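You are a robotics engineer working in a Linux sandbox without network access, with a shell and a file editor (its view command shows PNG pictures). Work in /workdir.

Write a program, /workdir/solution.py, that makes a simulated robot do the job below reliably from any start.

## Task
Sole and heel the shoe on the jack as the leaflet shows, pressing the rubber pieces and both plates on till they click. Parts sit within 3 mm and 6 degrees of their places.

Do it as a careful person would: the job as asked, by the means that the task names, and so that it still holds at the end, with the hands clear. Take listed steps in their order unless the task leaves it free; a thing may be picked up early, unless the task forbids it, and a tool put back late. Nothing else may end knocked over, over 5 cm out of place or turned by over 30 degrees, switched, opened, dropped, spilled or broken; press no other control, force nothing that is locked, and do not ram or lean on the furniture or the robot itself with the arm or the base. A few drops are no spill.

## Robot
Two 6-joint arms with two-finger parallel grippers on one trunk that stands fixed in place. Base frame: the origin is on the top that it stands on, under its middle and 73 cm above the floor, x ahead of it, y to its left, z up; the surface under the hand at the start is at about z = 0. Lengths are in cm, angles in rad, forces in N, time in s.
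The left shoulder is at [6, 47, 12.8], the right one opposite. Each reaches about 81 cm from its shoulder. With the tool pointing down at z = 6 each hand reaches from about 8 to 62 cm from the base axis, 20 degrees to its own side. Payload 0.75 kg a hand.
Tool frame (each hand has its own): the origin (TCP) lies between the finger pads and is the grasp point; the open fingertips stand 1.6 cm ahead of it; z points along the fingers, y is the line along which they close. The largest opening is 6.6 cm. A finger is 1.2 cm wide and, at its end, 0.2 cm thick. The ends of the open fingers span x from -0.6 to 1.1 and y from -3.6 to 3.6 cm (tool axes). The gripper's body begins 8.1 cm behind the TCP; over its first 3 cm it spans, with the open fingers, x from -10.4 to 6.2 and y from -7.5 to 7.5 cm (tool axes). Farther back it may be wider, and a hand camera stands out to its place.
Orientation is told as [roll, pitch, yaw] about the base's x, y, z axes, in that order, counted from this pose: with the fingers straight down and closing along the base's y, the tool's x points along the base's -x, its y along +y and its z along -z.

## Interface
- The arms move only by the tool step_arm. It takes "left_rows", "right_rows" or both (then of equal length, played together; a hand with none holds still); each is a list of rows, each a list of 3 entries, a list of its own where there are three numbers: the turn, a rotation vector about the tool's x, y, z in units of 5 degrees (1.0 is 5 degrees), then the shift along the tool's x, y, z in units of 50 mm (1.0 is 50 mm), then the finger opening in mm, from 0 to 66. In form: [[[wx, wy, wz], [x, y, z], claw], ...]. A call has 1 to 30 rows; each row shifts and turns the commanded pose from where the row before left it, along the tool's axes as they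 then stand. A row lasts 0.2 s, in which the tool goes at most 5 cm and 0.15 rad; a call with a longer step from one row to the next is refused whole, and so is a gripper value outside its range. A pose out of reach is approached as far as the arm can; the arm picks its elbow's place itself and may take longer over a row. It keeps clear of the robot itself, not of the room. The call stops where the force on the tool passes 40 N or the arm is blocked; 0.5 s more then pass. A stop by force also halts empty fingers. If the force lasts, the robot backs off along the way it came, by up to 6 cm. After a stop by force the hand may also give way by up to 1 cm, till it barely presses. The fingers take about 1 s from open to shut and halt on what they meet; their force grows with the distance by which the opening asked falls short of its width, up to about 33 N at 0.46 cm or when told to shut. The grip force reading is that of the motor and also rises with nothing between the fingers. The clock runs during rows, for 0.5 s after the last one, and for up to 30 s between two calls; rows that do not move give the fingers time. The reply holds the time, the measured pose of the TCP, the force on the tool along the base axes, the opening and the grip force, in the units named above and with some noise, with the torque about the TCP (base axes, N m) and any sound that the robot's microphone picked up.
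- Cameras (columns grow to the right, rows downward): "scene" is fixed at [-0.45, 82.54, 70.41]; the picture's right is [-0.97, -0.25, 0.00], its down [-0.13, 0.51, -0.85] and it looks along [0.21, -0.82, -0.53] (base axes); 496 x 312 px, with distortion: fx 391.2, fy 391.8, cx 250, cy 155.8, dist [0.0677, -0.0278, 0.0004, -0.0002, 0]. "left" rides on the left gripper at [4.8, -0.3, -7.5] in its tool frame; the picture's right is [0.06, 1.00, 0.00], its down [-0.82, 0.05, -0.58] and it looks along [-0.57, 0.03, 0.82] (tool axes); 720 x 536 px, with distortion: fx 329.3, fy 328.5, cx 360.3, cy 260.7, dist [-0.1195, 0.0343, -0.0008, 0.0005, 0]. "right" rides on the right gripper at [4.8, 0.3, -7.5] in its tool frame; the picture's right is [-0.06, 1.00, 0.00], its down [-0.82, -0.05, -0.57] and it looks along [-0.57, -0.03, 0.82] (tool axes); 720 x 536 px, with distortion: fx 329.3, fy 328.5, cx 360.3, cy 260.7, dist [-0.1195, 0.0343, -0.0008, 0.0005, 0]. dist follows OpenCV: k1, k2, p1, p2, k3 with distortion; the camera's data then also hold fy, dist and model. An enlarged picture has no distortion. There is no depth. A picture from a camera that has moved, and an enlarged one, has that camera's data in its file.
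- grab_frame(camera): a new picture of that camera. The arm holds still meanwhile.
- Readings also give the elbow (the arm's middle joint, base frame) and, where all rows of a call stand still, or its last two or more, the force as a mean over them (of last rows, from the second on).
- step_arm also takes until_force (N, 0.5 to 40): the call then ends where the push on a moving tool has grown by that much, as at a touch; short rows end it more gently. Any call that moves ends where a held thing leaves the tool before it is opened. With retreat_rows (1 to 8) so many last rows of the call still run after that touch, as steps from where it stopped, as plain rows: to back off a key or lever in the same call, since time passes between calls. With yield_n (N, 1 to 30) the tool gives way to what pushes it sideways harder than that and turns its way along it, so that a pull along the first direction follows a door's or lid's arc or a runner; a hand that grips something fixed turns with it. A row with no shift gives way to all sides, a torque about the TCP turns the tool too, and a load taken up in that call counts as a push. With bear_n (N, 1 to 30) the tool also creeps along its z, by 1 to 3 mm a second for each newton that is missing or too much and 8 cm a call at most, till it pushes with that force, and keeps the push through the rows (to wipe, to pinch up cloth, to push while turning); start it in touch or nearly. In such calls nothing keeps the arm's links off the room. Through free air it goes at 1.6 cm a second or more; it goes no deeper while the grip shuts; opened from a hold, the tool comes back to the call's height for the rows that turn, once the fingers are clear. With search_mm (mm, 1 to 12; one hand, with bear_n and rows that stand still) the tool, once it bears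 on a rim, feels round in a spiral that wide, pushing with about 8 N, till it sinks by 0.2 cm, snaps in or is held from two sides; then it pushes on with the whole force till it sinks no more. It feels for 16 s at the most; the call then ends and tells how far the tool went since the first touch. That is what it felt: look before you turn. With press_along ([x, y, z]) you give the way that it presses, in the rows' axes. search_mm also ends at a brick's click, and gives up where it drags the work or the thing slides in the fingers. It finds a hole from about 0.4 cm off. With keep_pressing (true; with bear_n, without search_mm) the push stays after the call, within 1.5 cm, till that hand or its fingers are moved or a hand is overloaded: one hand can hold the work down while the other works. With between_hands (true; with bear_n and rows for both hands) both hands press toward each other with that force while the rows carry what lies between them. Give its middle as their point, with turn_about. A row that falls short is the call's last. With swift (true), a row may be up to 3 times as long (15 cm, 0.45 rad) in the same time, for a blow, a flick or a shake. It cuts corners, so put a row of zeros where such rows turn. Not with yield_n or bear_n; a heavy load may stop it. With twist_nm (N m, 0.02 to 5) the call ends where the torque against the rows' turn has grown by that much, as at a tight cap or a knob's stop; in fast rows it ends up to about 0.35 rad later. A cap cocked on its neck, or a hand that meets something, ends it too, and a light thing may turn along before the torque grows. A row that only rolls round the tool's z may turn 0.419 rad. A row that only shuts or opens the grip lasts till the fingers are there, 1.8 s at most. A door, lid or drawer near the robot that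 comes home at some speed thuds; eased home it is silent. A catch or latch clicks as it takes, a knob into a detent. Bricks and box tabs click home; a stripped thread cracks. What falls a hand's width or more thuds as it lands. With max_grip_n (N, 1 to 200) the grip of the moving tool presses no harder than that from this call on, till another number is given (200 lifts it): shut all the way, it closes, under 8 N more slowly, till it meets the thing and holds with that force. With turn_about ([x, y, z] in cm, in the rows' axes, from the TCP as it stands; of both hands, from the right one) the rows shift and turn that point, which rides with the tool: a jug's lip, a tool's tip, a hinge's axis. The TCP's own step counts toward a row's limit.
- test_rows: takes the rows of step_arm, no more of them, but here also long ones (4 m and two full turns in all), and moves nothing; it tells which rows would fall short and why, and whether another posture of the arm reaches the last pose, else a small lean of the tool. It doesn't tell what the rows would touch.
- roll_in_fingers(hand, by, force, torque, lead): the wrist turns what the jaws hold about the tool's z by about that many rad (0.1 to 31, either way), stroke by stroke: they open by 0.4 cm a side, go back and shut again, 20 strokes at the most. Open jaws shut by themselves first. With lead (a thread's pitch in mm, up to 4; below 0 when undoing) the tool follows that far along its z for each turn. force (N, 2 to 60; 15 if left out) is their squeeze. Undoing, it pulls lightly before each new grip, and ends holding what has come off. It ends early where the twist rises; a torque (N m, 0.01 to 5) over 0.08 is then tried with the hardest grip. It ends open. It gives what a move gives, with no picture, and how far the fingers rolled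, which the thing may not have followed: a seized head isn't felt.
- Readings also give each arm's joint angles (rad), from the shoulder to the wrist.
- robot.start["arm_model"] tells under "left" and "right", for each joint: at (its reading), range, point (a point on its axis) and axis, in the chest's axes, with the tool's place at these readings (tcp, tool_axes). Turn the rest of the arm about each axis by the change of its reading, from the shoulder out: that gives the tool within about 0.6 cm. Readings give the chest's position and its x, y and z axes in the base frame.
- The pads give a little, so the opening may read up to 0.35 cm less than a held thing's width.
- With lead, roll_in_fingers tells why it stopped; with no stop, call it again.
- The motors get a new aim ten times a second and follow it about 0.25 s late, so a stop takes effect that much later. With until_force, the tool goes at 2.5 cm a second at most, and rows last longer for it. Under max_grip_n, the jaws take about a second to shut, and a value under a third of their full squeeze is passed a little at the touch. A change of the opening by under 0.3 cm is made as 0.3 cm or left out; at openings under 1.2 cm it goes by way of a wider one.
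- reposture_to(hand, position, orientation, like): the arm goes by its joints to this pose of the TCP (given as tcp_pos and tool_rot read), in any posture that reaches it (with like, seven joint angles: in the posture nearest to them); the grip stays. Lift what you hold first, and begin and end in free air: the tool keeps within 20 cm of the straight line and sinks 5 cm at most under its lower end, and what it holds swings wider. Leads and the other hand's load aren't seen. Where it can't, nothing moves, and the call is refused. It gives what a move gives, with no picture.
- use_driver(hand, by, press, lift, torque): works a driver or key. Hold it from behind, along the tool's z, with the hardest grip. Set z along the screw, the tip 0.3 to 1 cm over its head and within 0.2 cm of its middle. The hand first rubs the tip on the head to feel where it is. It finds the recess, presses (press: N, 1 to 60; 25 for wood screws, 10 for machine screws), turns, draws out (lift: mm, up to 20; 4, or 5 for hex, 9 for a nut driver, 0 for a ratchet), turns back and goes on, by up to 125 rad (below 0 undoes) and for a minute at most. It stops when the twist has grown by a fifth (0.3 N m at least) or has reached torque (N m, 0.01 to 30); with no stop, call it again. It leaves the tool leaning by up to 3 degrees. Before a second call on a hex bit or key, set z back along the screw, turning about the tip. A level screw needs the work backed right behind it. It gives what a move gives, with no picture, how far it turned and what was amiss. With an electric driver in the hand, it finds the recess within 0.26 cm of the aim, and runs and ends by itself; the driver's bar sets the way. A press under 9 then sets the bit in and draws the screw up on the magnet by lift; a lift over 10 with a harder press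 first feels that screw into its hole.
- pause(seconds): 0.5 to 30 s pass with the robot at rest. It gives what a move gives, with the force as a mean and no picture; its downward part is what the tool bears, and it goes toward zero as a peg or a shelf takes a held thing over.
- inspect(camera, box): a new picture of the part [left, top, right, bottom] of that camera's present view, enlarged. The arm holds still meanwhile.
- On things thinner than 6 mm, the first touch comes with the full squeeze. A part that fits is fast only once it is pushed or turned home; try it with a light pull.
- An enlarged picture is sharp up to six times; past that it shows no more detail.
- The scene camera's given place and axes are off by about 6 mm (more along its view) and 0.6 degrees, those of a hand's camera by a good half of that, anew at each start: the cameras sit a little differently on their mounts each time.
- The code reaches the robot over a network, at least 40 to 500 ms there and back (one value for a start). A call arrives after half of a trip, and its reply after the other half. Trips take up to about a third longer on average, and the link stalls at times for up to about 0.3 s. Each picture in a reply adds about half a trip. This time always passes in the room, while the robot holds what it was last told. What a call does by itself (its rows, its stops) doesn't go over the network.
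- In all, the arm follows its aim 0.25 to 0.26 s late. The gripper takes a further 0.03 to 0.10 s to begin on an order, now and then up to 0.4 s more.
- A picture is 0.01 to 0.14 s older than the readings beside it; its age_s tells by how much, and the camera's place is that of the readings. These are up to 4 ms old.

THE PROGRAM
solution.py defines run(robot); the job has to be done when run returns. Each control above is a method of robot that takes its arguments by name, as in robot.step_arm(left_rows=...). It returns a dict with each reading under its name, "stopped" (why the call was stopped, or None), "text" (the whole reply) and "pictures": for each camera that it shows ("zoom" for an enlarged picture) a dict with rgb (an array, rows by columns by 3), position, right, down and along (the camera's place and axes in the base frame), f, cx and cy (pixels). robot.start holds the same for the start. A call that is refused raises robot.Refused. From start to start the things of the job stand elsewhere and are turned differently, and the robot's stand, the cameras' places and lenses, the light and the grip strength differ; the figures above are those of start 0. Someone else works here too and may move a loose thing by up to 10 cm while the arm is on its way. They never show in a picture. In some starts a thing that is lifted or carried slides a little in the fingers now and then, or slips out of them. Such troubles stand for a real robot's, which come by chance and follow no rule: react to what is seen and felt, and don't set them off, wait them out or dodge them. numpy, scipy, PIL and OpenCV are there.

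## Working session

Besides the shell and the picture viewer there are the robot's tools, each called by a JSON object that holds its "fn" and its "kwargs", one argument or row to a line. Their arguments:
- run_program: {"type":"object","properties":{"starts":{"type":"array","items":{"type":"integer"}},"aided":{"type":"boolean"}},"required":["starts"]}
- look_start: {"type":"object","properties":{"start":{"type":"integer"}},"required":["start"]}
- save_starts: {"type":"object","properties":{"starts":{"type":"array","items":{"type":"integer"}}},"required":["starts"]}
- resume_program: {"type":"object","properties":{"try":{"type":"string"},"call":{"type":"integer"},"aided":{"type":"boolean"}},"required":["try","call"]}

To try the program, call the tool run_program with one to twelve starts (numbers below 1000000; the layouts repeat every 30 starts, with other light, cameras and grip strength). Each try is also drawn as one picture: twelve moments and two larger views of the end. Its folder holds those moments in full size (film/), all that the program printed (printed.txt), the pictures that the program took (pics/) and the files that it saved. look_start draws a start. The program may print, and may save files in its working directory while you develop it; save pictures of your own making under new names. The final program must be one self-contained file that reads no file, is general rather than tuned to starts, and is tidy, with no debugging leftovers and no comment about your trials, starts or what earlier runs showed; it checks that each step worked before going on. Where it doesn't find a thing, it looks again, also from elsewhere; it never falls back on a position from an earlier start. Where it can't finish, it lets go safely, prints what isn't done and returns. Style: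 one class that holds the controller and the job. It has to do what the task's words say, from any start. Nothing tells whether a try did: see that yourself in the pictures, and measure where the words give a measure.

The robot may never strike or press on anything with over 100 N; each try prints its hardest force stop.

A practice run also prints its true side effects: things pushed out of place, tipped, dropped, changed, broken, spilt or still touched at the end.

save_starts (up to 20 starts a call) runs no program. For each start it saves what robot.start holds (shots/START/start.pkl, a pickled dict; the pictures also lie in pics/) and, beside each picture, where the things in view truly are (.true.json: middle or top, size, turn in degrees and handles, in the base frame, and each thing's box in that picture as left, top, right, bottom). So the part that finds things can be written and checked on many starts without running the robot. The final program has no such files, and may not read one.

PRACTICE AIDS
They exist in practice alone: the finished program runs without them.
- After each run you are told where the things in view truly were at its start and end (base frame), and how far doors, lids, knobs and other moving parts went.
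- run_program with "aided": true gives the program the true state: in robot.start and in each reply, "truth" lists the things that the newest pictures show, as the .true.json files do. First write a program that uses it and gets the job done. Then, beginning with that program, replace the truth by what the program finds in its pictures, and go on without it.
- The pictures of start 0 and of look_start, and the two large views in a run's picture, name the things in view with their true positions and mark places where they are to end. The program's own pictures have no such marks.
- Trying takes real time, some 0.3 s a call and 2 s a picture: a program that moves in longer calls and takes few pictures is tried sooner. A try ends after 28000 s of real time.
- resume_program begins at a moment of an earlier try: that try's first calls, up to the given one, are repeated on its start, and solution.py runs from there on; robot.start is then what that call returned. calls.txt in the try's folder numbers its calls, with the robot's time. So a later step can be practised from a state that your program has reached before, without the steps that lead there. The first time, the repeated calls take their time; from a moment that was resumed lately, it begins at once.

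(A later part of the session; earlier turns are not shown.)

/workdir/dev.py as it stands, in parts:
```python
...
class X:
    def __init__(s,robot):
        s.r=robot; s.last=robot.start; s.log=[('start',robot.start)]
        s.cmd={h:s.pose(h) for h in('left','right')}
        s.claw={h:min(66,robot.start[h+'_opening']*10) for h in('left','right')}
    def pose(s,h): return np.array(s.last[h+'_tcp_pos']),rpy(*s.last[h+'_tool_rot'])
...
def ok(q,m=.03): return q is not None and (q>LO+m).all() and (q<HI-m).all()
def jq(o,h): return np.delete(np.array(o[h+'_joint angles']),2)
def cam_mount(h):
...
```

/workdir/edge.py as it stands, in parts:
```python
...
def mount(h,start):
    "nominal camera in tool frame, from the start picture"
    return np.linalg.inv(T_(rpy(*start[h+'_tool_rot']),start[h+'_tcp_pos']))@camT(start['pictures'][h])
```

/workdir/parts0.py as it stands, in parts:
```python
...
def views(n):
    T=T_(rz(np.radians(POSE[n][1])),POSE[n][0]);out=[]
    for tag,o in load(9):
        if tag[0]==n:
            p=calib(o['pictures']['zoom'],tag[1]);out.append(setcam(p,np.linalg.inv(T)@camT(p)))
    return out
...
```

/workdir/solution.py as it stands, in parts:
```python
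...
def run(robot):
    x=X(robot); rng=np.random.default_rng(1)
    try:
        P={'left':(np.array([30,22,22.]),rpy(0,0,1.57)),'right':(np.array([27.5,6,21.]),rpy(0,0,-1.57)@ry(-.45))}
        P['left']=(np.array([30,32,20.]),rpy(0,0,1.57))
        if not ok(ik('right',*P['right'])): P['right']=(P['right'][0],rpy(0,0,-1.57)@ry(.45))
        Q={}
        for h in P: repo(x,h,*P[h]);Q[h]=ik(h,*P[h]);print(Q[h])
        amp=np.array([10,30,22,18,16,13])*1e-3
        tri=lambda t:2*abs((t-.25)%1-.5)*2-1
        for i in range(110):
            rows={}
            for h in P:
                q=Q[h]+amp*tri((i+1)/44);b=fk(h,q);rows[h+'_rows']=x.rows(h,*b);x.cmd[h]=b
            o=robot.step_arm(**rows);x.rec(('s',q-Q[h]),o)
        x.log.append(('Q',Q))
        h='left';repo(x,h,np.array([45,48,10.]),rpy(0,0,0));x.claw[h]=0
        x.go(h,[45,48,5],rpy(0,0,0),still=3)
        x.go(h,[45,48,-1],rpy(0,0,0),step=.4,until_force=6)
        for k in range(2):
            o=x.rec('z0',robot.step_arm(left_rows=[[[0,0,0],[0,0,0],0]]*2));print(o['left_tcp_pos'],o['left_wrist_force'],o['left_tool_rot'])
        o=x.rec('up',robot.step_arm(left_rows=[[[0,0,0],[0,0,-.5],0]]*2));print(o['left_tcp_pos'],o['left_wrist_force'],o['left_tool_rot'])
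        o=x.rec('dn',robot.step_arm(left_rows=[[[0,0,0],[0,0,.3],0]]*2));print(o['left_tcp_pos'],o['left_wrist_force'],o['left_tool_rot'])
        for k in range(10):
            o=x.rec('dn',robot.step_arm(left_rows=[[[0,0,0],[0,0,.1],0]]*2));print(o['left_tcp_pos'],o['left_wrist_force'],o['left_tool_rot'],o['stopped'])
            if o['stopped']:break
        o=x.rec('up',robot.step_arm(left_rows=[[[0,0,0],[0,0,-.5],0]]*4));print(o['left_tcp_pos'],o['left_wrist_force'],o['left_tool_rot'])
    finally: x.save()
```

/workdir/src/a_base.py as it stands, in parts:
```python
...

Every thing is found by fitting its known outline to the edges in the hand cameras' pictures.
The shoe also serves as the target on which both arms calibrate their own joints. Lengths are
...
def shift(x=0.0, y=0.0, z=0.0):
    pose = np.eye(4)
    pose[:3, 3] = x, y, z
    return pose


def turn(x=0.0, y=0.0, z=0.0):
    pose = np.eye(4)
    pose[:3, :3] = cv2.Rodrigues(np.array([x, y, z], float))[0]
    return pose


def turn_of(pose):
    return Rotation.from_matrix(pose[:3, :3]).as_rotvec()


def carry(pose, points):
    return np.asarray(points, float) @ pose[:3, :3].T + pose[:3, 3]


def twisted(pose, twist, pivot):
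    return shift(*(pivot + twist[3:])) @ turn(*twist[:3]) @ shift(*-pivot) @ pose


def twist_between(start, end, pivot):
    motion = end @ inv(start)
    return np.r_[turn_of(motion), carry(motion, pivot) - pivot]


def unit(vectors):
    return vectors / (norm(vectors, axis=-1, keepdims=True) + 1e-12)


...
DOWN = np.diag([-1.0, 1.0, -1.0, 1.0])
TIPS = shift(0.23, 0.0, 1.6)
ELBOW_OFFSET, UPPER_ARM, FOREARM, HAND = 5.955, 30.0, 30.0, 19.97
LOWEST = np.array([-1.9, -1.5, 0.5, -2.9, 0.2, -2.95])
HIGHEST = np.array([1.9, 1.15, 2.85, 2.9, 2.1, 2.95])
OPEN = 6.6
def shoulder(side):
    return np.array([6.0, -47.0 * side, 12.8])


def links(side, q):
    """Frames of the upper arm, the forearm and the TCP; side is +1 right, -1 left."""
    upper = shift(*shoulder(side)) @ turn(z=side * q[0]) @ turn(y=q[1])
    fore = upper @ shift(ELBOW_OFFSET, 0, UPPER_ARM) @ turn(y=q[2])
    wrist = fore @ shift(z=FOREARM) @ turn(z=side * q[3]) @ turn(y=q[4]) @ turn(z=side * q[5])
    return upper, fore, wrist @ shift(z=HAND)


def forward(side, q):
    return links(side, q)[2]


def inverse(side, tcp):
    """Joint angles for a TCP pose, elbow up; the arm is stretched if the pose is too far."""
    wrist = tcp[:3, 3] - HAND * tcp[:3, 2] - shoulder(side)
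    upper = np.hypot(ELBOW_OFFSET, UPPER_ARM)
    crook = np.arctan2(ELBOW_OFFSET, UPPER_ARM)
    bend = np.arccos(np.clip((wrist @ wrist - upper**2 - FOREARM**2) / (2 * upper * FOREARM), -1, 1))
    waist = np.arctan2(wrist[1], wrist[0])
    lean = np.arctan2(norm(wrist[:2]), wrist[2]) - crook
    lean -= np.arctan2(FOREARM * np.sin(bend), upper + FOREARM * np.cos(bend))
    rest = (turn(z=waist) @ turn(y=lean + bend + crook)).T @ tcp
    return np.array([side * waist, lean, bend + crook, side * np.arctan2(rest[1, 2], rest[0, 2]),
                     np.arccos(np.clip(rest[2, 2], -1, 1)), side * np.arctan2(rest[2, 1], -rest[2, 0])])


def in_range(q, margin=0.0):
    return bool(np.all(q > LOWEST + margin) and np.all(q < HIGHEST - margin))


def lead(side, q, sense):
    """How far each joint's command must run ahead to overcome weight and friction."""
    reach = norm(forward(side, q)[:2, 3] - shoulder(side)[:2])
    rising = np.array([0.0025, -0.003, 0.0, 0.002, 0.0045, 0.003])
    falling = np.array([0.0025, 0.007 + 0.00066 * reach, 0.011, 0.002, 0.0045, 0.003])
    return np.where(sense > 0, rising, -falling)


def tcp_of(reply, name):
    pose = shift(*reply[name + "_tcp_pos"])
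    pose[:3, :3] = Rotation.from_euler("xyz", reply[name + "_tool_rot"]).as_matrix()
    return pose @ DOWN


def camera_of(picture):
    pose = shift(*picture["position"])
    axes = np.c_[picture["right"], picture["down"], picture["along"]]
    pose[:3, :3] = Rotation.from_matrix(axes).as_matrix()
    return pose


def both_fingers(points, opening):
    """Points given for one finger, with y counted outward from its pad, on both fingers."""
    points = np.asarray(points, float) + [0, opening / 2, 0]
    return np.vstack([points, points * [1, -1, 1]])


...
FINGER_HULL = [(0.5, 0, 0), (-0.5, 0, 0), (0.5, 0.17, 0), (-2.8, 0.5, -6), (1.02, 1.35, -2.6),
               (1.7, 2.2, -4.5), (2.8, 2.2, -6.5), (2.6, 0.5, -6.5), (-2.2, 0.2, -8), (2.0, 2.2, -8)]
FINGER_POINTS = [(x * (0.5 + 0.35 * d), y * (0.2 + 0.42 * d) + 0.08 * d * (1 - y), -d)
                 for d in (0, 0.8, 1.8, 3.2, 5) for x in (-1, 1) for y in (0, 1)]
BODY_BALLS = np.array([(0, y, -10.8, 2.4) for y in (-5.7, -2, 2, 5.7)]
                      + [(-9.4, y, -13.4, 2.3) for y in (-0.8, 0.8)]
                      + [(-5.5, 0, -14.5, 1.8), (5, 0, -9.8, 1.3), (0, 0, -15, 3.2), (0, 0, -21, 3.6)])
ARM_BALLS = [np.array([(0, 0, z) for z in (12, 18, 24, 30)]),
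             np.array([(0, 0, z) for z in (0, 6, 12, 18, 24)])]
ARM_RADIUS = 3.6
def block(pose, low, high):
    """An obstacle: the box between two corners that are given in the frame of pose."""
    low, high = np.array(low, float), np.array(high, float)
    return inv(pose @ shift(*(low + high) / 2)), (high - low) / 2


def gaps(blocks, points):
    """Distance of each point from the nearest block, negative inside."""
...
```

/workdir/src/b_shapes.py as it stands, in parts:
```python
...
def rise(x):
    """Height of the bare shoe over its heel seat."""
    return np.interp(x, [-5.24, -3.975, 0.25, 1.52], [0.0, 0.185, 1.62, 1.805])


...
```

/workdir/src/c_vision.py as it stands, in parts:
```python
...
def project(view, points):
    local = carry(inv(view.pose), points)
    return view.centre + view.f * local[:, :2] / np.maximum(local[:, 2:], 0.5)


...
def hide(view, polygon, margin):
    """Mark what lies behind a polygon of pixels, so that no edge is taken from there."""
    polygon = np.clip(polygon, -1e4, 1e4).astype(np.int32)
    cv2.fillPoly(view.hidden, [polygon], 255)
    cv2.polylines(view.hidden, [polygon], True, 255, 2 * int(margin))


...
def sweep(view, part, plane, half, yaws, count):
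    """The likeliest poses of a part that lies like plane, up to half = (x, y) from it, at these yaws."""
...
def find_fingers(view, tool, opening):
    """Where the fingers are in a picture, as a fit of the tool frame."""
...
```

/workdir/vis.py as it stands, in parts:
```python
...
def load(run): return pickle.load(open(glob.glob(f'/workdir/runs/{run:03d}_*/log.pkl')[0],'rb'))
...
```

```bash
cd /workdir && python - <<'E'
p='/workdir/src/a_base.py';s=open(p).read()
s=s.replace('''    bend = np.arccos(np.clip((wrist @ wrist - upper**2 - FOREARM**2) / (2 * upper * FOREARM), -1, 1))''','''    bend = np.arccos(np.clip((wrist @ wrist - upper**2 - FOREARM**2) / (2 * upper * FOREARM), -1, 0.97))''')
s=s.replace("the arm is stretched if the pose is too far","a pose that is too far gives an elbow out of range")
s=s.replace("for z in (12, 18, 24, 30)","for z in (18, 24, 30)")
open(p,'w').write(s)
E
cat > src/d_control.py <<'E'

# ---------------------------------------------------------------------------- the robot at work

ERROR_SPREAD = np.r_[[0.035] * 6, [0.005] * 3, [0.08] * 3, [0.1] * 3]
LOCAL_SPREAD = np.r_[[0.003] * 3, [0.07] * 3]


class Halt(Exception):
    """A move or a step could not be made."""


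class Cobbler:
    def __init__(self, robot):
        self.robot = robot
        self.arms = [self.new_arm("left", -1), self.new_arm("right", 1)]
        self.left, self.right = self.arms
        self.shoe = shift(25, 0, SEAT_HEIGHT)
        self.reference, self.reference_seat = SHOE, SHOE.seat
        self.sightings = []
        self.furniture = {"shoe": [block(np.eye(4), (15, -22, 0), (35, 25, 17))]}
        self.lying = []
        self.sounds = ""
        self.note(robot.start)

    def new_arm(self, name, side):
        start = self.robot.start
        given = inv(tcp_of(start, name)) @ camera_of(start["pictures"][name])
        return Record(name=name, side=side, lens=start["pictures"][name], given=given, mount=inv(TIPS) @ given,
                      errors=np.zeros(15), local=[], aim=None, sense=np.ones(6), opening=OPEN, held=None,
                      table=None)

    # ------------------------------------------------------------------------ where the arms are

    def note(self, reply):
        for arm in self.arms:
            arm.q = np.delete(reply[arm.name + "_joint angles"], 2)
            arm.read = tcp_of(reply, arm.name)
            arm.gap = reply[arm.name + "_opening"]
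            arm.force = np.array(reply[arm.name + "_wrist_force"])
        self.sounds += reply["text"]
        return reply

    @staticmethod
    def corrected(side, q, errors, read=None):
        """The tool's pose with the errors of joints, hand and foot put right."""
        tcp = forward(side, q + errors[:6])
        if read is not None:
            tcp = tcp @ inv(forward(side, q)) @ read
        return shift(*errors[12:]) @ tcp @ TIPS @ shift(*errors[9:12]) @ turn(*errors[6:9])

    @staticmethod
    def kinship(q, other):
        return np.exp(-norm((q - other) * [2.0, 1.5, 1.0, 1.0, 1.0, 0.7]))

    def tool(self, arm, read=None):
        pose = self.corrected(arm.side, arm.q, arm.errors, arm.read if read is None else read)
        rest = sum((self.kinship(arm.q, q) * twist for q, twist in arm.local), np.zeros(6))
        return twisted(pose, rest, self.shoe[:3, 3])

    def joints_for(self, arm, tool):
        errors = arm.errors
        tcp = shift(*-errors[12:]) @ tool @ inv(TIPS @ shift(*errors[9:12]) @ turn(*errors[6:9]))
        return inverse(arm.side, tcp) - errors[:6]

    def calibrate(self):
        """Find the arms' errors and the shoe's place from all sightings of the shoe.

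        What the errors leave unexplained is kept as a correction near each sighting's posture.
        """
        def misses(values):
            shoe = shift(*values[30:33]) @ turn(z=values[33])
            errors = dict(zip((-1, 1), values[:30].reshape(2, 15)))
            return np.concatenate([
                twist_between(self.corrected(s.arm.side, s.q, errors[s.arm.side], s.read) @ s.shoe, shoe, shoe[:3, 3])
                for s in self.sightings])

        near = [[(a.arm is b.arm) * self.kinship(a.q, b.q) for a in self.sightings] for b in self.sightings]
        noise = np.kron(near, np.diag(LOCAL_SPREAD**2))
        for k, sighting in enumerate(self.sightings):
            noise[6 * k:6 * k + 6, 6 * k:6 * k + 6] += sighting.doubt
        trust = inv(noise)
        values = np.r_[self.left.errors, self.right.errors, self.shoe[:3, 3], turn_of(self.shoe)[2]]
        usual = np.r_[np.zeros(30), values[30:32], SEAT_HEIGHT, values[33]]
        prior = np.diag(1 / np.r_[ERROR_SPREAD, ERROR_SPREAD, 10, 10, 0.15, 1] ** 2)
        for _ in range(2 if len(self.sightings) < 8 else 1):
            miss = misses(values)
            rows = np.array([(misses(values + 1e-3 * step) - miss) / 1e-3 for step in np.eye(34)]).T
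            values += np.linalg.solve(rows.T @ trust @ rows + prior, prior @ (usual - values) - rows.T @ trust @ miss)
        self.shoe = shift(*values[30:33]) @ turn(z=values[33])
        rests = (trust @ misses(values)).reshape(-1, 6) * LOCAL_SPREAD**2
        for arm, errors in zip(self.arms, values[:30].reshape(2, 15)):
            arm.errors = errors
            arm.local = [(s.q, rest) for s, rest in zip(self.sightings, rests) if s.arm is arm]

    # ------------------------------------------------------------------------ keeping clear

    def blocks(self, arm, without=()):
        """Everything that this arm must keep off."""
        other = self.left if arm is self.right else self.right
        upper, fore, tcp = links(other.side, other.q + other.errors[:6])
        world = np.eye(4)
        found = [block(world, (-60, -120, -50), (120, 120, self.shoe[2, 3] - SEAT_HEIGHT)),
                 block(world, (-20, -5.5, 0), (5.5, 5.5, 80)),
                 block(upper, (-4, -5, 0), (7, 5, 33)), block(fore, (-4, -5, 0), (4, 5, 33)),
                 block(tcp, (-12, -8, -23), (7, 8, 2))]
        for side in (-1, 1):
            foot = shift(*shoulder(side)[:2])
            found += [block(foot, (-20, -9.5, 0), (9.5, 9.5, 2)), block(foot, (-6, -6, 0), (6, 6, 16))]
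        for name, more in self.furniture.items():
            if name not in without:
                found += more
        for thing in self.lying:
            if thing.part.name not in without or thing.done:
                found += thing.blocks
        return found

    def clearance(self, arm, q, blocks, opening=None, held=None, fingers=True):
        """The least distance between the arm, with what it holds, and these blocks or itself."""
        upper, fore, _ = links(arm.side, q + arm.errors[:6])
        tool = self.corrected(arm.side, q, arm.errors)
        points = [BODY_BALLS[:, :3]]
        if fingers:
            points.append(both_fingers(FINGER_POINTS, arm.gap if opening is None else opening))
        if held is not None:
            points.append(carry(held.pose, held.part.rim[::6]))
        points = carry(tool, np.vstack(points))
        room = gaps(blocks + [block(upper, (-2.5, -3.5, 0), (2.5, 3.5, 30))], points)
        room[:len(BODY_BALLS)] -= BODY_BALLS[:, 3]
        limbs = gaps(blocks, np.vstack([carry(upper, ARM_BALLS[0]), carry(fore, ARM_BALLS[1])])) - ARM_RADIUS
        return min(room.min(), limbs.min())

    def route(self, arm, goal):
        """A short way to these joint angles, over raised points where need be."""
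        blocks = self.blocks(arm)
        ends = [(q, self.corrected(arm.side, q, arm.errors)) for q in (arm.q, goal)]
        rooms = [self.clearance(arm, q, blocks, held=arm.held) for q, _ in ends]

        def raised(q, tool, height):
            inward = unit((shoulder(arm.side) - tool[:3, 3]) * [1, 1, 0]) * (norm(tool[:3, 3] - shoulder(arm.side)) > 45)
            via = self.joints_for(arm, shift(*0.3 * max(height - 4, 0) * inward + [0, 0, height]) @ tool)
            via[[3, 5]] = np.where(np.abs(via - q) > 2, q, via)[[3, 5]]
            return [np.clip(via, LOWEST, HIGHEST)] if height else []

        def length(way):
            return sum(norm((b - a) * [40, 40, 25, 15, 20, 15]) for a, b in zip(way, way[1:]))

        def shortfall(way, limit):
            worst = 0.0
            for a, b in zip(way, way[1:]):
                for q in np.linspace(a, b, int(length([a, b]) / 2.5) + 2)[1:]:
                    place = self.corrected(arm.side, q, arm.errors)[:3, 3]
                    need = min([2.5] + [room - 0.3 + 0.25 * norm(place - tool[:3, 3])
                                        for room, (_, tool) in zip(rooms, ends)])
                    worst = max(worst, need - self.clearance(arm, q, blocks, held=arm.held))
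                    if worst >= limit:
                        return worst
            return worst

        heights = (0, 3, 7, 13, 20, 27)
        ways = [[arm.q] + raised(*ends[0], a) + raised(*ends[1], b) + [goal] for a in heights for b in heights]
        middle = (arm.q + goal) / 2
        ways += [way[:len(way) // 2] + [np.r_[middle[0], -0.45, 1.45, 0, 1.7, middle[5]]] + way[len(way) // 2:]
                 for way in ways if len(way) % 2 == 0]
        best, least = None, 1.5
        for way in sorted(ways, key=length):
            missing = shortfall(way, least)
            if missing < least:
                best, least = way, missing
            if least == 0:
                break
        if best is None:
            raise Halt(f"the {arm.name} arm has no free way")
        return best[1:]

    # ------------------------------------------------------------------------ moving

    def send(self, arm, rows, **options):
        """Play rows of (step, opening); after a stop the commanded pose is the measured one."""
        rows = [[(turn_of(step) / np.radians(5)).tolist(), (step[:3, 3] / 5).tolist(), float(10 * opening)]
                for step, opening in rows]
        for first in range(0, len(rows), 30):
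            reply = self.note(self.robot.step_arm(**{arm.name + "_rows": rows[first:first + 30]}, **options))
            if reply["stopped"]:
                arm.aim = None
                return False
        return True

    def follow(self, arm, path, pace=4.0, trimmed=False, rest=0):
        """Go through joint angles, with each joint commanded as far ahead as its friction needs.

        trimmed keeps the present lead of the command, so that small moves carry on from where the arm is.
        """
        known = arm.aim is not None
        q, aim, rows = arm.q, arm.aim if known else arm.q, []
        trim = np.clip(aim - q - lead(arm.side, q, arm.sense), -0.02, 0.02) if trimmed and known else 0.0
        for goal in path:
            arm.sense = np.where(np.abs(goal - q) > 0.0008, np.sign(goal - q), arm.sense)
            q, start, aim = goal, aim, goal + lead(arm.side, goal, arm.sense) + trim
            for count in itertools.count(max(1, int(np.abs(aim - start).max() / 0.3))):
                poses = [forward(arm.side, between) for between in np.linspace(start, aim, count + 1)]
                steps = [inv(a) @ b for a, b in zip(poses, poses[1:])]
                if all(norm(step[:3, 3]) <= pace and norm(turn_of(step)) <= 0.14 for step in steps):
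                    break
            rows += [(step, arm.opening) for step in steps]
        arm.aim = aim if known else None
        return self.send(arm, rows + [(np.eye(4), arm.opening)] * rest)

    def take_command(self, arm):
        """Give the arm a known command where it stands, in free air."""
        aim = arm.q + lead(arm.side, arm.q, arm.sense)
        tcp = forward(arm.side, aim)
        try:
            self.note(self.robot.reposture_to(
                hand=arm.name, position=tcp[:3, 3].tolist(), like=np.insert(aim, 2, 0.0).tolist(),
                orientation=Rotation.from_matrix((tcp @ DOWN)[:3, :3]).as_euler("xyz").tolist()))
            arm.aim = aim
        except self.robot.Refused:
            arm.aim = None

    def travel(self, arm, goal):
        if arm.aim is None:
            self.take_command(arm)
        if not self.follow(arm, self.route(arm, goal), rest=1):
            raise Halt(f"the {arm.name} arm was stopped on its way")

    def park(self, arm):
        rest = np.r_[0.0, -0.45, 1.6, 0.0, 1.85, arm.q[5]]
        if np.abs(rest - arm.q).max() > 0.15:
            self.travel(arm, rest)

    def glide(self, arm, goal, pace=1.0, trimmed=True):
        """Move the tool along a straight line."""
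        start = self.tool(arm)
        way = twist_between(start, goal, start[:3, 3])
        offset = arm.q - self.joints_for(arm, start)
        count = int(norm(way[3:]) / 1.5 + norm(way[:3]) / 0.15) + 1
        path = [self.joints_for(arm, twisted(start, way * (k + 1) / count, start[:3, 3])) + offset for k in range(count)]
        if np.abs(np.diff([arm.q] + path, axis=0)).max() > 0.8:
            raise Halt(f"the {arm.name} wrist is at its limit")
        return self.follow(arm, path, max(pace, 1.0), trimmed)

    def settle(self, arm, goal, pivot, tolerance, tries=8):
        """Correct the tool in small steps until its miss about pivot is within tolerance (a twist)."""
        for attempt in range(tries + 1):
            miss = twist_between(self.tool(arm), goal, pivot) / tolerance
            if np.abs(miss).max() < 1 or attempt == tries:
                return np.abs(miss).max()
            here = self.corrected(arm.side, arm.q, arm.errors)
            rows = np.array([twist_between(here, self.corrected(arm.side, arm.q + 1e-3 * step, arm.errors), pivot)
                             for step in np.eye(6)]).T * 1e3 / np.array(tolerance)[:, None]
            rows, wanted = np.vstack([rows, np.diag([90, 90, 40, 25, 25, 15])]), np.r_[miss, np.zeros(6)]
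            for kept in ([1, 2], [1], []):
                # The shoulder and the elbow have much play, so they are reversed only where nothing else helps.
                onward = np.isin(np.arange(6), kept) * arm.sense
                step = lsq_linear(rows, wanted, (np.where(onward > 0, 0, -1), np.where(onward < 0, 0, 1))).x
                if np.abs(miss - rows[:6] @ step).max() < 0.8:
                    break
            if not self.follow(arm, [arm.q + step], trimmed=True):
                raise Halt(f"the {arm.name} hand met something")

    def grip(self, arm, opening, **options):
        arm.opening = float(np.clip(opening, 0, OPEN))
        self.send(arm, [(np.eye(4), arm.opening)], **options)

    # ------------------------------------------------------------------------ looking

    def photo(self, arm, around=None, bare=False):
        """A picture by the hand's camera, enlarged to some points if they are given."""
        height, width = arm.lens["rgb"].shape[:2]
        box = [0, 0, width, height]
        if around is not None:
            local = carry(inv(self.tool(arm) @ arm.mount), around)
            ray = np.clip(local[:, :2] / np.maximum(local[:, 2:], 0.5), -1.3, 1.3)
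            square = np.square(ray).sum(axis=1, keepdims=True)
            ray *= 1 + arm.lens["dist"][0] * square + arm.lens["dist"][1] * square**2
            place = np.clip(ray * arm.lens["f"] + [arm.lens["cx"], arm.lens["cy"]], 0, box[2:])
            half = np.array(box[2:]) / 2 * np.clip(((np.ptp(place, axis=0) + 40) / box[2:]).max(), 0.25, 1.0)
            middle = np.clip((place.min(axis=0) + place.max(axis=0)) / 2, half, box[2:] - half)
            box = [int(round(value)) for value in np.r_[middle - half, middle + half]]
        picture = self.robot.inspect(camera=arm.name, box=box)["pictures"]["zoom"]
        read = camera_of(picture) @ inv(arm.given)
        tool = self.tool(arm, read)
        view = Record(arm=arm, q=arm.q, read=read, tool=tool, pose=tool @ arm.mount, f=picture["f"],
                      centre=np.array([picture["cx"], picture["cy"]]), faint=2.0,
                      image=cv2.GaussianBlur(picture["rgb"].astype(np.float32), (0, 0), 0.7),
                      hidden=np.zeros(picture["rgb"].shape[:2], np.uint8))
        if not bare:
            self.hide_fingers(view)
        return view

    @staticmethod
    def hide_fingers(view):
        for hull in both_fingers(FINGER_HULL, view.arm.gap).reshape(2, -1, 3):
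            corners = project(view, carry(view.tool, hull)).astype(np.float32)
            hide(view, cv2.convexHull(corners)[:, 0], 3 + view.f / 120)
        height, width = view.hidden.shape
        cv2.rectangle(view.hidden, (0, 0), (width - 1, height - 1), 255, 8)

    def vantage(self, arm, target, distance, headings=None, slant=0.0):
        """Joint angles from which the camera sees a point, nearly from above and without much travel."""
        blocks = self.blocks(arm)
        ray = arm.mount[:3, :3] @ unit(np.array([0, -0.35, 1]))
        options = []
        for yaw in np.arange(12) * np.pi / 6 if headings is None else headings:
            for pitch, roll in itertools.product(np.arange(-0.75, 0.8, 0.25), (0, -0.3, 0.3, -0.6, 0.6)):
                tool = turn(z=yaw) @ turn(y=pitch) @ turn(x=roll) @ DOWN
                sight = tool[:3, :3] @ ray
                tool[:3, 3] = target - distance * sight - tool[:3, :3] @ arm.mount[:3, 3]
                q = self.joints_for(arm, tool)
                if in_range(q, 0.05):
                    options.append((3 * (np.arccos(-sight[2]) - slant) ** 2 + 0.08 * norm(q - arm.q), q, sight))
        for _, q, sight in sorted(options, key=lambda option: option[0]):
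            line = target - np.outer(np.arange(4, distance, 1.5), sight)
            if self.clearance(arm, q, blocks) > 2.0 and gaps(blocks, line).min() > 0.8:
                return q
        return None

    def mount_camera(self, arm):
        """Measure how the camera sits on the hand, by the fingers in its picture."""
        view = self.photo(arm, bare=True)
        fingers = find_fingers(view, view.tool, arm.gap)
        if fingers.support > 0.6:
            arm.mount = inv(fingers.pose) @ view.pose
            view.pose = view.tool @ arm.mount
        self.hide_fingers(view)
        return view, fingers.support > 0.6

    def sight_shoe(self, view, result):
        """Add a fit of the shoe to the sightings, and move the view with the new calibration."""
        shoe = result.pose @ inv(self.reference_seat)
        lever = np.eye(6)
        lever[3:, :3] = np.cross(np.eye(3), shoe[:3, 3] - result.pose[:3, 3]).T
        doubt = inv(result.information / 10 + np.diag([100, 100, 100, 0.1, 0.1, 0.1]))
        self.sightings.append(Record(arm=view.arm, q=view.q, read=view.read, shoe=inv(view.tool) @ shoe,
                                     doubt=lever @ doubt @ lever.T + np.diag(np.square(LOCAL_SPREAD / 5))))
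        if len(self.sightings) == 1:
            self.shoe = shift(*shoe[:2, 3], SEAT_HEIGHT) @ turn(z=np.arctan2(shoe[1, 0], shoe[0, 0]))
        self.calibrate()
        view.tool = self.tool(view.arm, view.read)
        view.pose = view.tool @ view.arm.mount

    def seek_shoe(self, view, half, yaws):
        """Search a picture for the bare shoe while the arm's errors are still unknown."""
        guesses = [pose for height in (0, -1.5, 1.5)
                   for pose in sweep(view, SHOE, shift(z=height) @ self.shoe @ SHOE.seat, half, yaws, 2)]
        spread = [0.06] * 3 + [2.0] * 3
        fits = [fit(view, SHOE, guess, spread, 1.2) for guess in guesses]
        best = fit(view, SHOE, max(fits, key=lambda result: result.support * result.seen).pose, spread, 0.5)
        if best.support < 0.6 or best.seen < 0.4:
            return False
        self.sight_shoe(view, best)
        return True

    def find_shoe(self):
        for arm in self.arms:
            self.grip(arm, OPEN)
            self.park(arm)
        for arm, y in ((self.right, 0), (self.left, 6), (self.right, -10), (self.left, 15)):
            q = self.vantage(arm, np.array([25.0, y, 17.5]), 28, (0, np.pi), 0.2)
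            if q is not None:
                self.travel(arm, q)
                view, _ = self.mount_camera(arm)
                self.shoe = shift(25, y, SEAT_HEIGHT)
                if self.seek_shoe(view, (14, 18), np.arange(0, 2 * np.pi, np.pi / 40)):
                    return
                self.park(arm)
        raise Halt("the shoe was not found")

    def learn_arms(self):
        """Let each arm look at the shoe from all round."""
        for arm in self.arms[::-1]:
            self.park(self.left if arm is self.right else self.right)
            mounted, before = False, len(self.sightings)
            for k in (0, 1, 2, 3, 0.5, 2.5):
                if k % 1 and len(self.sightings) >= before + 3:
                    break
                self.furniture["shoe"] = self.shoe_blocks()
                target = carry(self.shoe, (-5 * np.cos(k * np.pi / 2), 0, 1.5))
                heading = turn_of(self.shoe)[2] + k * np.pi / 2
                q = self.vantage(arm, target, 21, (heading - 0.2, heading, heading + 0.2))
                if q is None:
                    continue
                self.travel(arm, q)
                view, mounted = (self.photo(arm), True) if mounted else self.mount_camera(arm)
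                if mounted:
                    self.seek_shoe(view, (4, 4), np.arange(-0.16, 0.17, 0.04))
            if len(self.sightings) < before + 2:
                raise Halt(f"the {arm.name} hand could not see the shoe")
        self.furniture["shoe"] = self.shoe_blocks()

    def shoe_blocks(self):
        found = [block(self.shoe, (-12.6, -4.7, -SEAT_HEIGHT), (12.6, 4.7, 1.5 - SEAT_HEIGHT))]
        for start, end in zip(np.arange(-12.5, 12, 2.5), np.arange(-10, 13, 2.5)):
            across = np.linspace(start, end, 4)
            low, high = np.interp(across, STATIONS, INNER_SIDE).min(), np.interp(across, STATIONS, OUTER_SIDE).max()
            found.append(block(self.shoe, (start, low, -SEAT_HEIGHT), (end, high, rise(end))))
        for pins, top in ((HEEL_PINS, HEEL_PIN_TOP), (TOE_PINS, TOE_PIN_TOP)):
            found.append(block(self.shoe, (*np.min(pins, axis=0) - PIN_RADIUS, 0), (*np.max(pins, axis=0) + PIN_RADIUS, top)))
        return found

E
cat > hook.py <<'E'
"""dev only: logging wrapper around the solution's class"""
import pickle,time,numpy as np,cv2,os
np.set_printoptions(precision=3,suppress=True,linewidth=200)
def pack(view):
    d=dict(vars(view));a=d.pop('arm');d['armname']=a.name;d['gap']=a.gap;d['mount']=a.mount;d['table']=a.table;d['held']=None if a.held is None else (a.held.part.name,a.held.pose)
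    d['image']=np.clip(view.image*256,0,65535).astype(np.uint16) if False else None
    d['hidden']=None
    return d
class Spy:
    def __init__(s,robot): s._r=robot;s.calls=0;s.time=0;s.pic=None;s.truth=robot.start.get('truth');s.start=robot.start;s.Refused=robot.Refused;s.npic=0
    def __getattr__(s,n):
        f=getattr(s._r,n)
        def g(**k):
            s.calls+=1
            o=f(**k)
            s.time=o.get('time',s.time)
            if o.get('pictures'): s.pic=list(o['pictures'].values())[0];s.npic+=1
            if o.get('truth'): s.truth=o['truth']
            extra=[l for l in o['text'].split('\n') if not l.startswith(('time','left_','right_','chest'))]
            if extra and n not in('inspect','grab_frame'): print(f'   [{s.calls} t={s.time}]',n,extra)
            return o
        return g
def wrap(cls):
    class Dev(cls):
        def __init__(s,robot):
            s.views=[];s.t0=time.time();super().__init__(Spy(robot))
        def say(s,*a): print(f'[{s.robot.calls} t={s.robot.time:.0f} real={time.time()-s.t0:.0f}]',*a,flush=True)
        def photo(s,*a,**k):
            v=super().photo(*a,**k);v.n=len(s.views);v.rgb=s.robot.pic['rgb'];v.truth=s.robot.truth;v.call=s.robot.calls
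            s.views.append(pack(v));return v
        def sight_shoe(s,view,result):
            from_=s.shoe.copy();r=result.pose@np.linalg.inv(s.reference_seat)
            super().sight_shoe(view,result)
            s.say('shoe seen',view.n,view.arm.name,'sup %.2f seen %.2f'%(result.support,result.seen),'miss',r[:3,3]-from_[:3,3],np.degrees(cv2.Rodrigues(r[:3,:3]@from_[:3,:3].T)[0].ravel()),'shoe',s.shoe[:3,3])
        def save(s):
            st=dict(shoe=s.shoe,arms=[{k:v for k,v in vars(a).items() if k not in('held',)} for a in s.arms],sightings=[{**vars(x),'arm':x.arm.name} for x in s.sightings])
            pickle.dump((s.views,st),open('views.pkl','wb'))
    return Dev
E
cat > build.py <<'E'
import sys,glob
parts=[open(p).read() for p in sorted(glob.glob('/workdir/src/[a-e]_*.py'))]
core=''.join(parts)
open('/workdir/cob.py','w').write(core)
tail=open(f'/workdir/src/{sys.argv[1]}.py').read() if len(sys.argv)>1 else None
if tail is not None: open('/workdir/solution.py','w').write(core+tail)
E
cat > src/x_collect.py <<'E'

import sys; sys.path.insert(0,'/workdir')
import hook
def run(robot):
    c=hook.wrap(Cobbler)(robot)
    c.furniture['leaflet']=[block(np.eye(4),(47,-60,0),(75,12,27))]
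    try:
        c.find_shoe(); c.learn_arms()
        for a in c.arms: c.say(a.name,np.degrees(a.errors[:9]),a.errors[9:],(a.mount[:3,3]-(inv(TIPS)@a.given)[:3,3]))
        for arm,T in ((c.left,[(18,18),(40,16),(42,42),(22,46)]),(c.right,[(25,-20),(25,-42)])):
            c.park(c.left if arm is c.right else c.right)
            for t in T:
                q=c.vantage(arm,np.array([*t,1.]),34,(0,np.pi))
                if q is None: c.say('no vantage',t);continue
                c.travel(arm,q);v=c.photo(arm);c.views[-1]['tag']='survey';c.say('survey',t,v.n,v.f,v.tool[:3,3],(arm.q-q)*1000)
    finally: c.save()
E
python build.py x_collect && cat > t.py <<'E'
import pickle,time
from cob import *
import hook
class R:
    Refused=Exception
for s in range(0,30,3):
  r=R();r.start=pickle.load(open(f'shots/{s}/start.pkl','rb'));c=Cobbler(r)
  for a in c.arms:
    p=r.start['pictures'][a.name];K=np.array([[p['f'],0,p['cx']],[0,p['fy'],p['cy']],[0,0,1]]);K2=K.copy();K2[1,1]=p['f']
    img=cv2.undistort(p['rgb'],K,np.array(p['dist']),None,K2);tool=c.tool(a)
    v=Record(arm=a,tool=tool,pose=tool@a.mount,f=p['f'],centre=np.array([p['cx'],p['cy']]),faint=2.,image=cv2.GaussianBlur(img.astype(np.float32),(0,0),.7),hidden=np.zeros(img.shape[:2],np.uint8))
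    t=time.time();f=find_fingers(v,tool,a.gap);m=inv(f.pose)@v.pose
    print(s,a.name,round(f.support,2),m[:3,3]-a.mount[:3,3],np.degrees(turn_of(m@inv(a.mount))),round(time.time()-t,2))
t=time.time();q=c.vantage(c.right,np.array([25,0,17.5]),28,(0,np.pi),.2);print(q,time.time()-t);print(c.route(c.right,q),time.time()-t)
E
python t.py
```

```text
0 left 0.97 [ 0.045 -0.018 -0.191] [-0.458  0.157 -0.151] 0.26
0 right 0.96 [-0.397  0.055  0.23 ] [ 0.682 -0.052  0.115] 0.17
3 left 0.99 [-0.438  0.154 -0.381] [-0.041 -0.131 -0.067] 0.18
3 right 0.99 [-0.079  0.546  0.315] [ 0.042 -0.173  0.157] 0.14
6 left 0.98 [-0.433  0.296  0.145] [-0.081 -0.196 -0.024] 0.14
6 right 0.64 [-0.632 -0.025 -0.108] [-0.222  0.071  0.714] 0.13
9 left 0.97 [-0.231 -0.152  0.227] [ 0.068  0.112 -0.008] 0.14
9 right 0.71 [-0.21   0.025  0.503] [ 0.386  0.429 -0.161] 0.13
12 left 0.97 [-0.255  0.25   0.028] [0.091 0.014 0.362] 0.13
12 right 0.99 [-0.255 -0.079 -0.226] [0.183 0.167 0.503] 0.14
15 left 0.98 [-0.239 -0.078  0.035] [-0.036 -0.001 -0.243] 0.13
15 right 0.99 [-0.278 -0.083  0.042] [ 0.548  0.069 -0.042] 0.14
18 left 0.98 [ 0.062  0.101 -0.225] [ 0.005 -0.096 -0.204] 0.14
18 right 0.97 [-0.092 -0.472  0.433] [-0.067  0.057 -0.012] 0.13
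21 left 0.99 [-0.269  0.106 -0.303] [-0.331  0.042 -0.178] 0.2
21 right 0.52 [-0.344 -0.318 -0.311] [ 0.073  0.028 -0.129] 0.14
24 left 0.99 [ 0.217  0.45  -0.824] [-0.298  0.033 -0.059] 0.14
24 right 0.97 [-0.157  0.383 -0.182] [0.292 0.223 0.121] 0.14
27 left 0.99 [-0.499 -0.113  0.345] [-0.166 -0.07   0.051] 0.14
27 right 0.97 [-0.135  0.037  0.39 ] [-0.094 -0.138  0.44 ] 0.14
[ 1.23   0.146  0.978 -0.125  1.648 -1.983] 0.01805591583251953
[array([ 1.23 ,  0.146,  0.978, -0.125,  1.648, -1.983])] 0.05320239067077637
```

```bash
cd /workdir; ls; wc -l src/*; cat build.py hook.py
```

```text
__pycache__
an10.py
ba0.py
ba1.pkl
ba1.py
ba2.pkl
ba2.py
build.py
cams8.pkl
cob.py
dev.py
edge.py
err1.py
err2.py
err3.py
fing.py
fk.py
hook.py
lay.py
lay2.py
mont.py
parts0.py
parts1.pkl
parts1.py
parts2.py
pics
plot.py
runs
shank.pkl
shoeviews.pkl
shots
sole.pkl
solution.py
src
start0
t.py
v
vis.py
  153 src/a_base.py
  102 src/b_shapes.py
  200 src/c_vision.py
  400 src/d_control.py
   16 src/x_collect.py
  871 total
import sys,glob
parts=[open(p).read() for p in sorted(glob.glob('/workdir/src/[a-e]_*.py'))]
core=''.join(parts)
open('/workdir/cob.py','w').write(core)
tail=open(f'/workdir/src/{sys.argv[1]}.py').read() if len(sys.argv)>1 else None
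if tail is not None: open('/workdir/solution.py','w').write(core+tail)
"""dev only: logging wrapper around the solution's class"""
import pickle,time,numpy as np,cv2,os
np.set_printoptions(precision=3,suppress=True,linewidth=200)
def pack(view):
    d=dict(vars(view));a=d.pop('arm');d['armname']=a.name;d['gap']=a.gap;d['mount']=a.mount;d['table']=a.table;d['held']=None if a.held is None else (a.held.part.name,a.held.pose)
    d['image']=np.clip(view.image*256,0,65535).astype(np.uint16) if False else None
    d['hidden']=None
    return d
class Spy:
    def __init__(s,robot): s._r=robot;s.calls=0;s.time=0;s.pic=None;s.truth=robot.start.get('truth');s.start=robot.start;s.Refused=robot.Refused;s.npic=0
    def __getattr__(s,n):
        f=getattr(s._r,n)
        def g(**k):
            s.calls+=1
            o=f(**k)
            s.time=o.get('time',s.time)
            if o.get('pictures'): s.pic=list(o['pictures'].values())[0];s.npic+=1
            if o.get('truth'): s.truth=o['truth']
            extra=[l for l in o['text'].split('\n') if not l.startswith(('time','left_','right_','chest'))]
            if extra and n not in('inspect','grab_frame'): print(f'   [{s.calls} t={s.time}]',n,extra)
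            return o
        return g
def wrap(cls):
    class Dev(cls):
        def __init__(s,robot):
            s.views=[];s.t0=time.time();super().__init__(Spy(robot))
        def say(s,*a): print(f'[{s.robot.calls} t={s.robot.time:.0f} real={time.time()-s.t0:.0f}]',*a,flush=True)
        def photo(s,*a,**k):
            v=super().photo(*a,**k);v.n=len(s.views);v.rgb=s.robot.pic['rgb'];v.truth=s.robot.truth;v.call=s.robot.calls
            s.views.append(pack(v));return v
        def sight_shoe(s,view,result):
            from_=s.shoe.copy();r=result.pose@np.linalg.inv(s.reference_seat)
            super().sight_shoe(view,result)
            s.say('shoe seen',view.n,view.arm.name,'sup %.2f seen %.2f'%(result.support,result.seen),'miss',r[:3,3]-from_[:3,3],np.degrees(cv2.Rodrigues(r[:3,:3]@from_[:3,:3].T)[0].ravel()),'shoe',s.shoe[:3,3])
        def save(s):
            st=dict(shoe=s.shoe,arms=[{k:v for k,v in vars(a).items() if k not in('held',)} for a in s.arms],sightings=[{**vars(x),'arm':x.arm.name} for x in s.sightings])
            pickle.dump((s.views,st),open('views.pkl','wb'))
    return Dev
```

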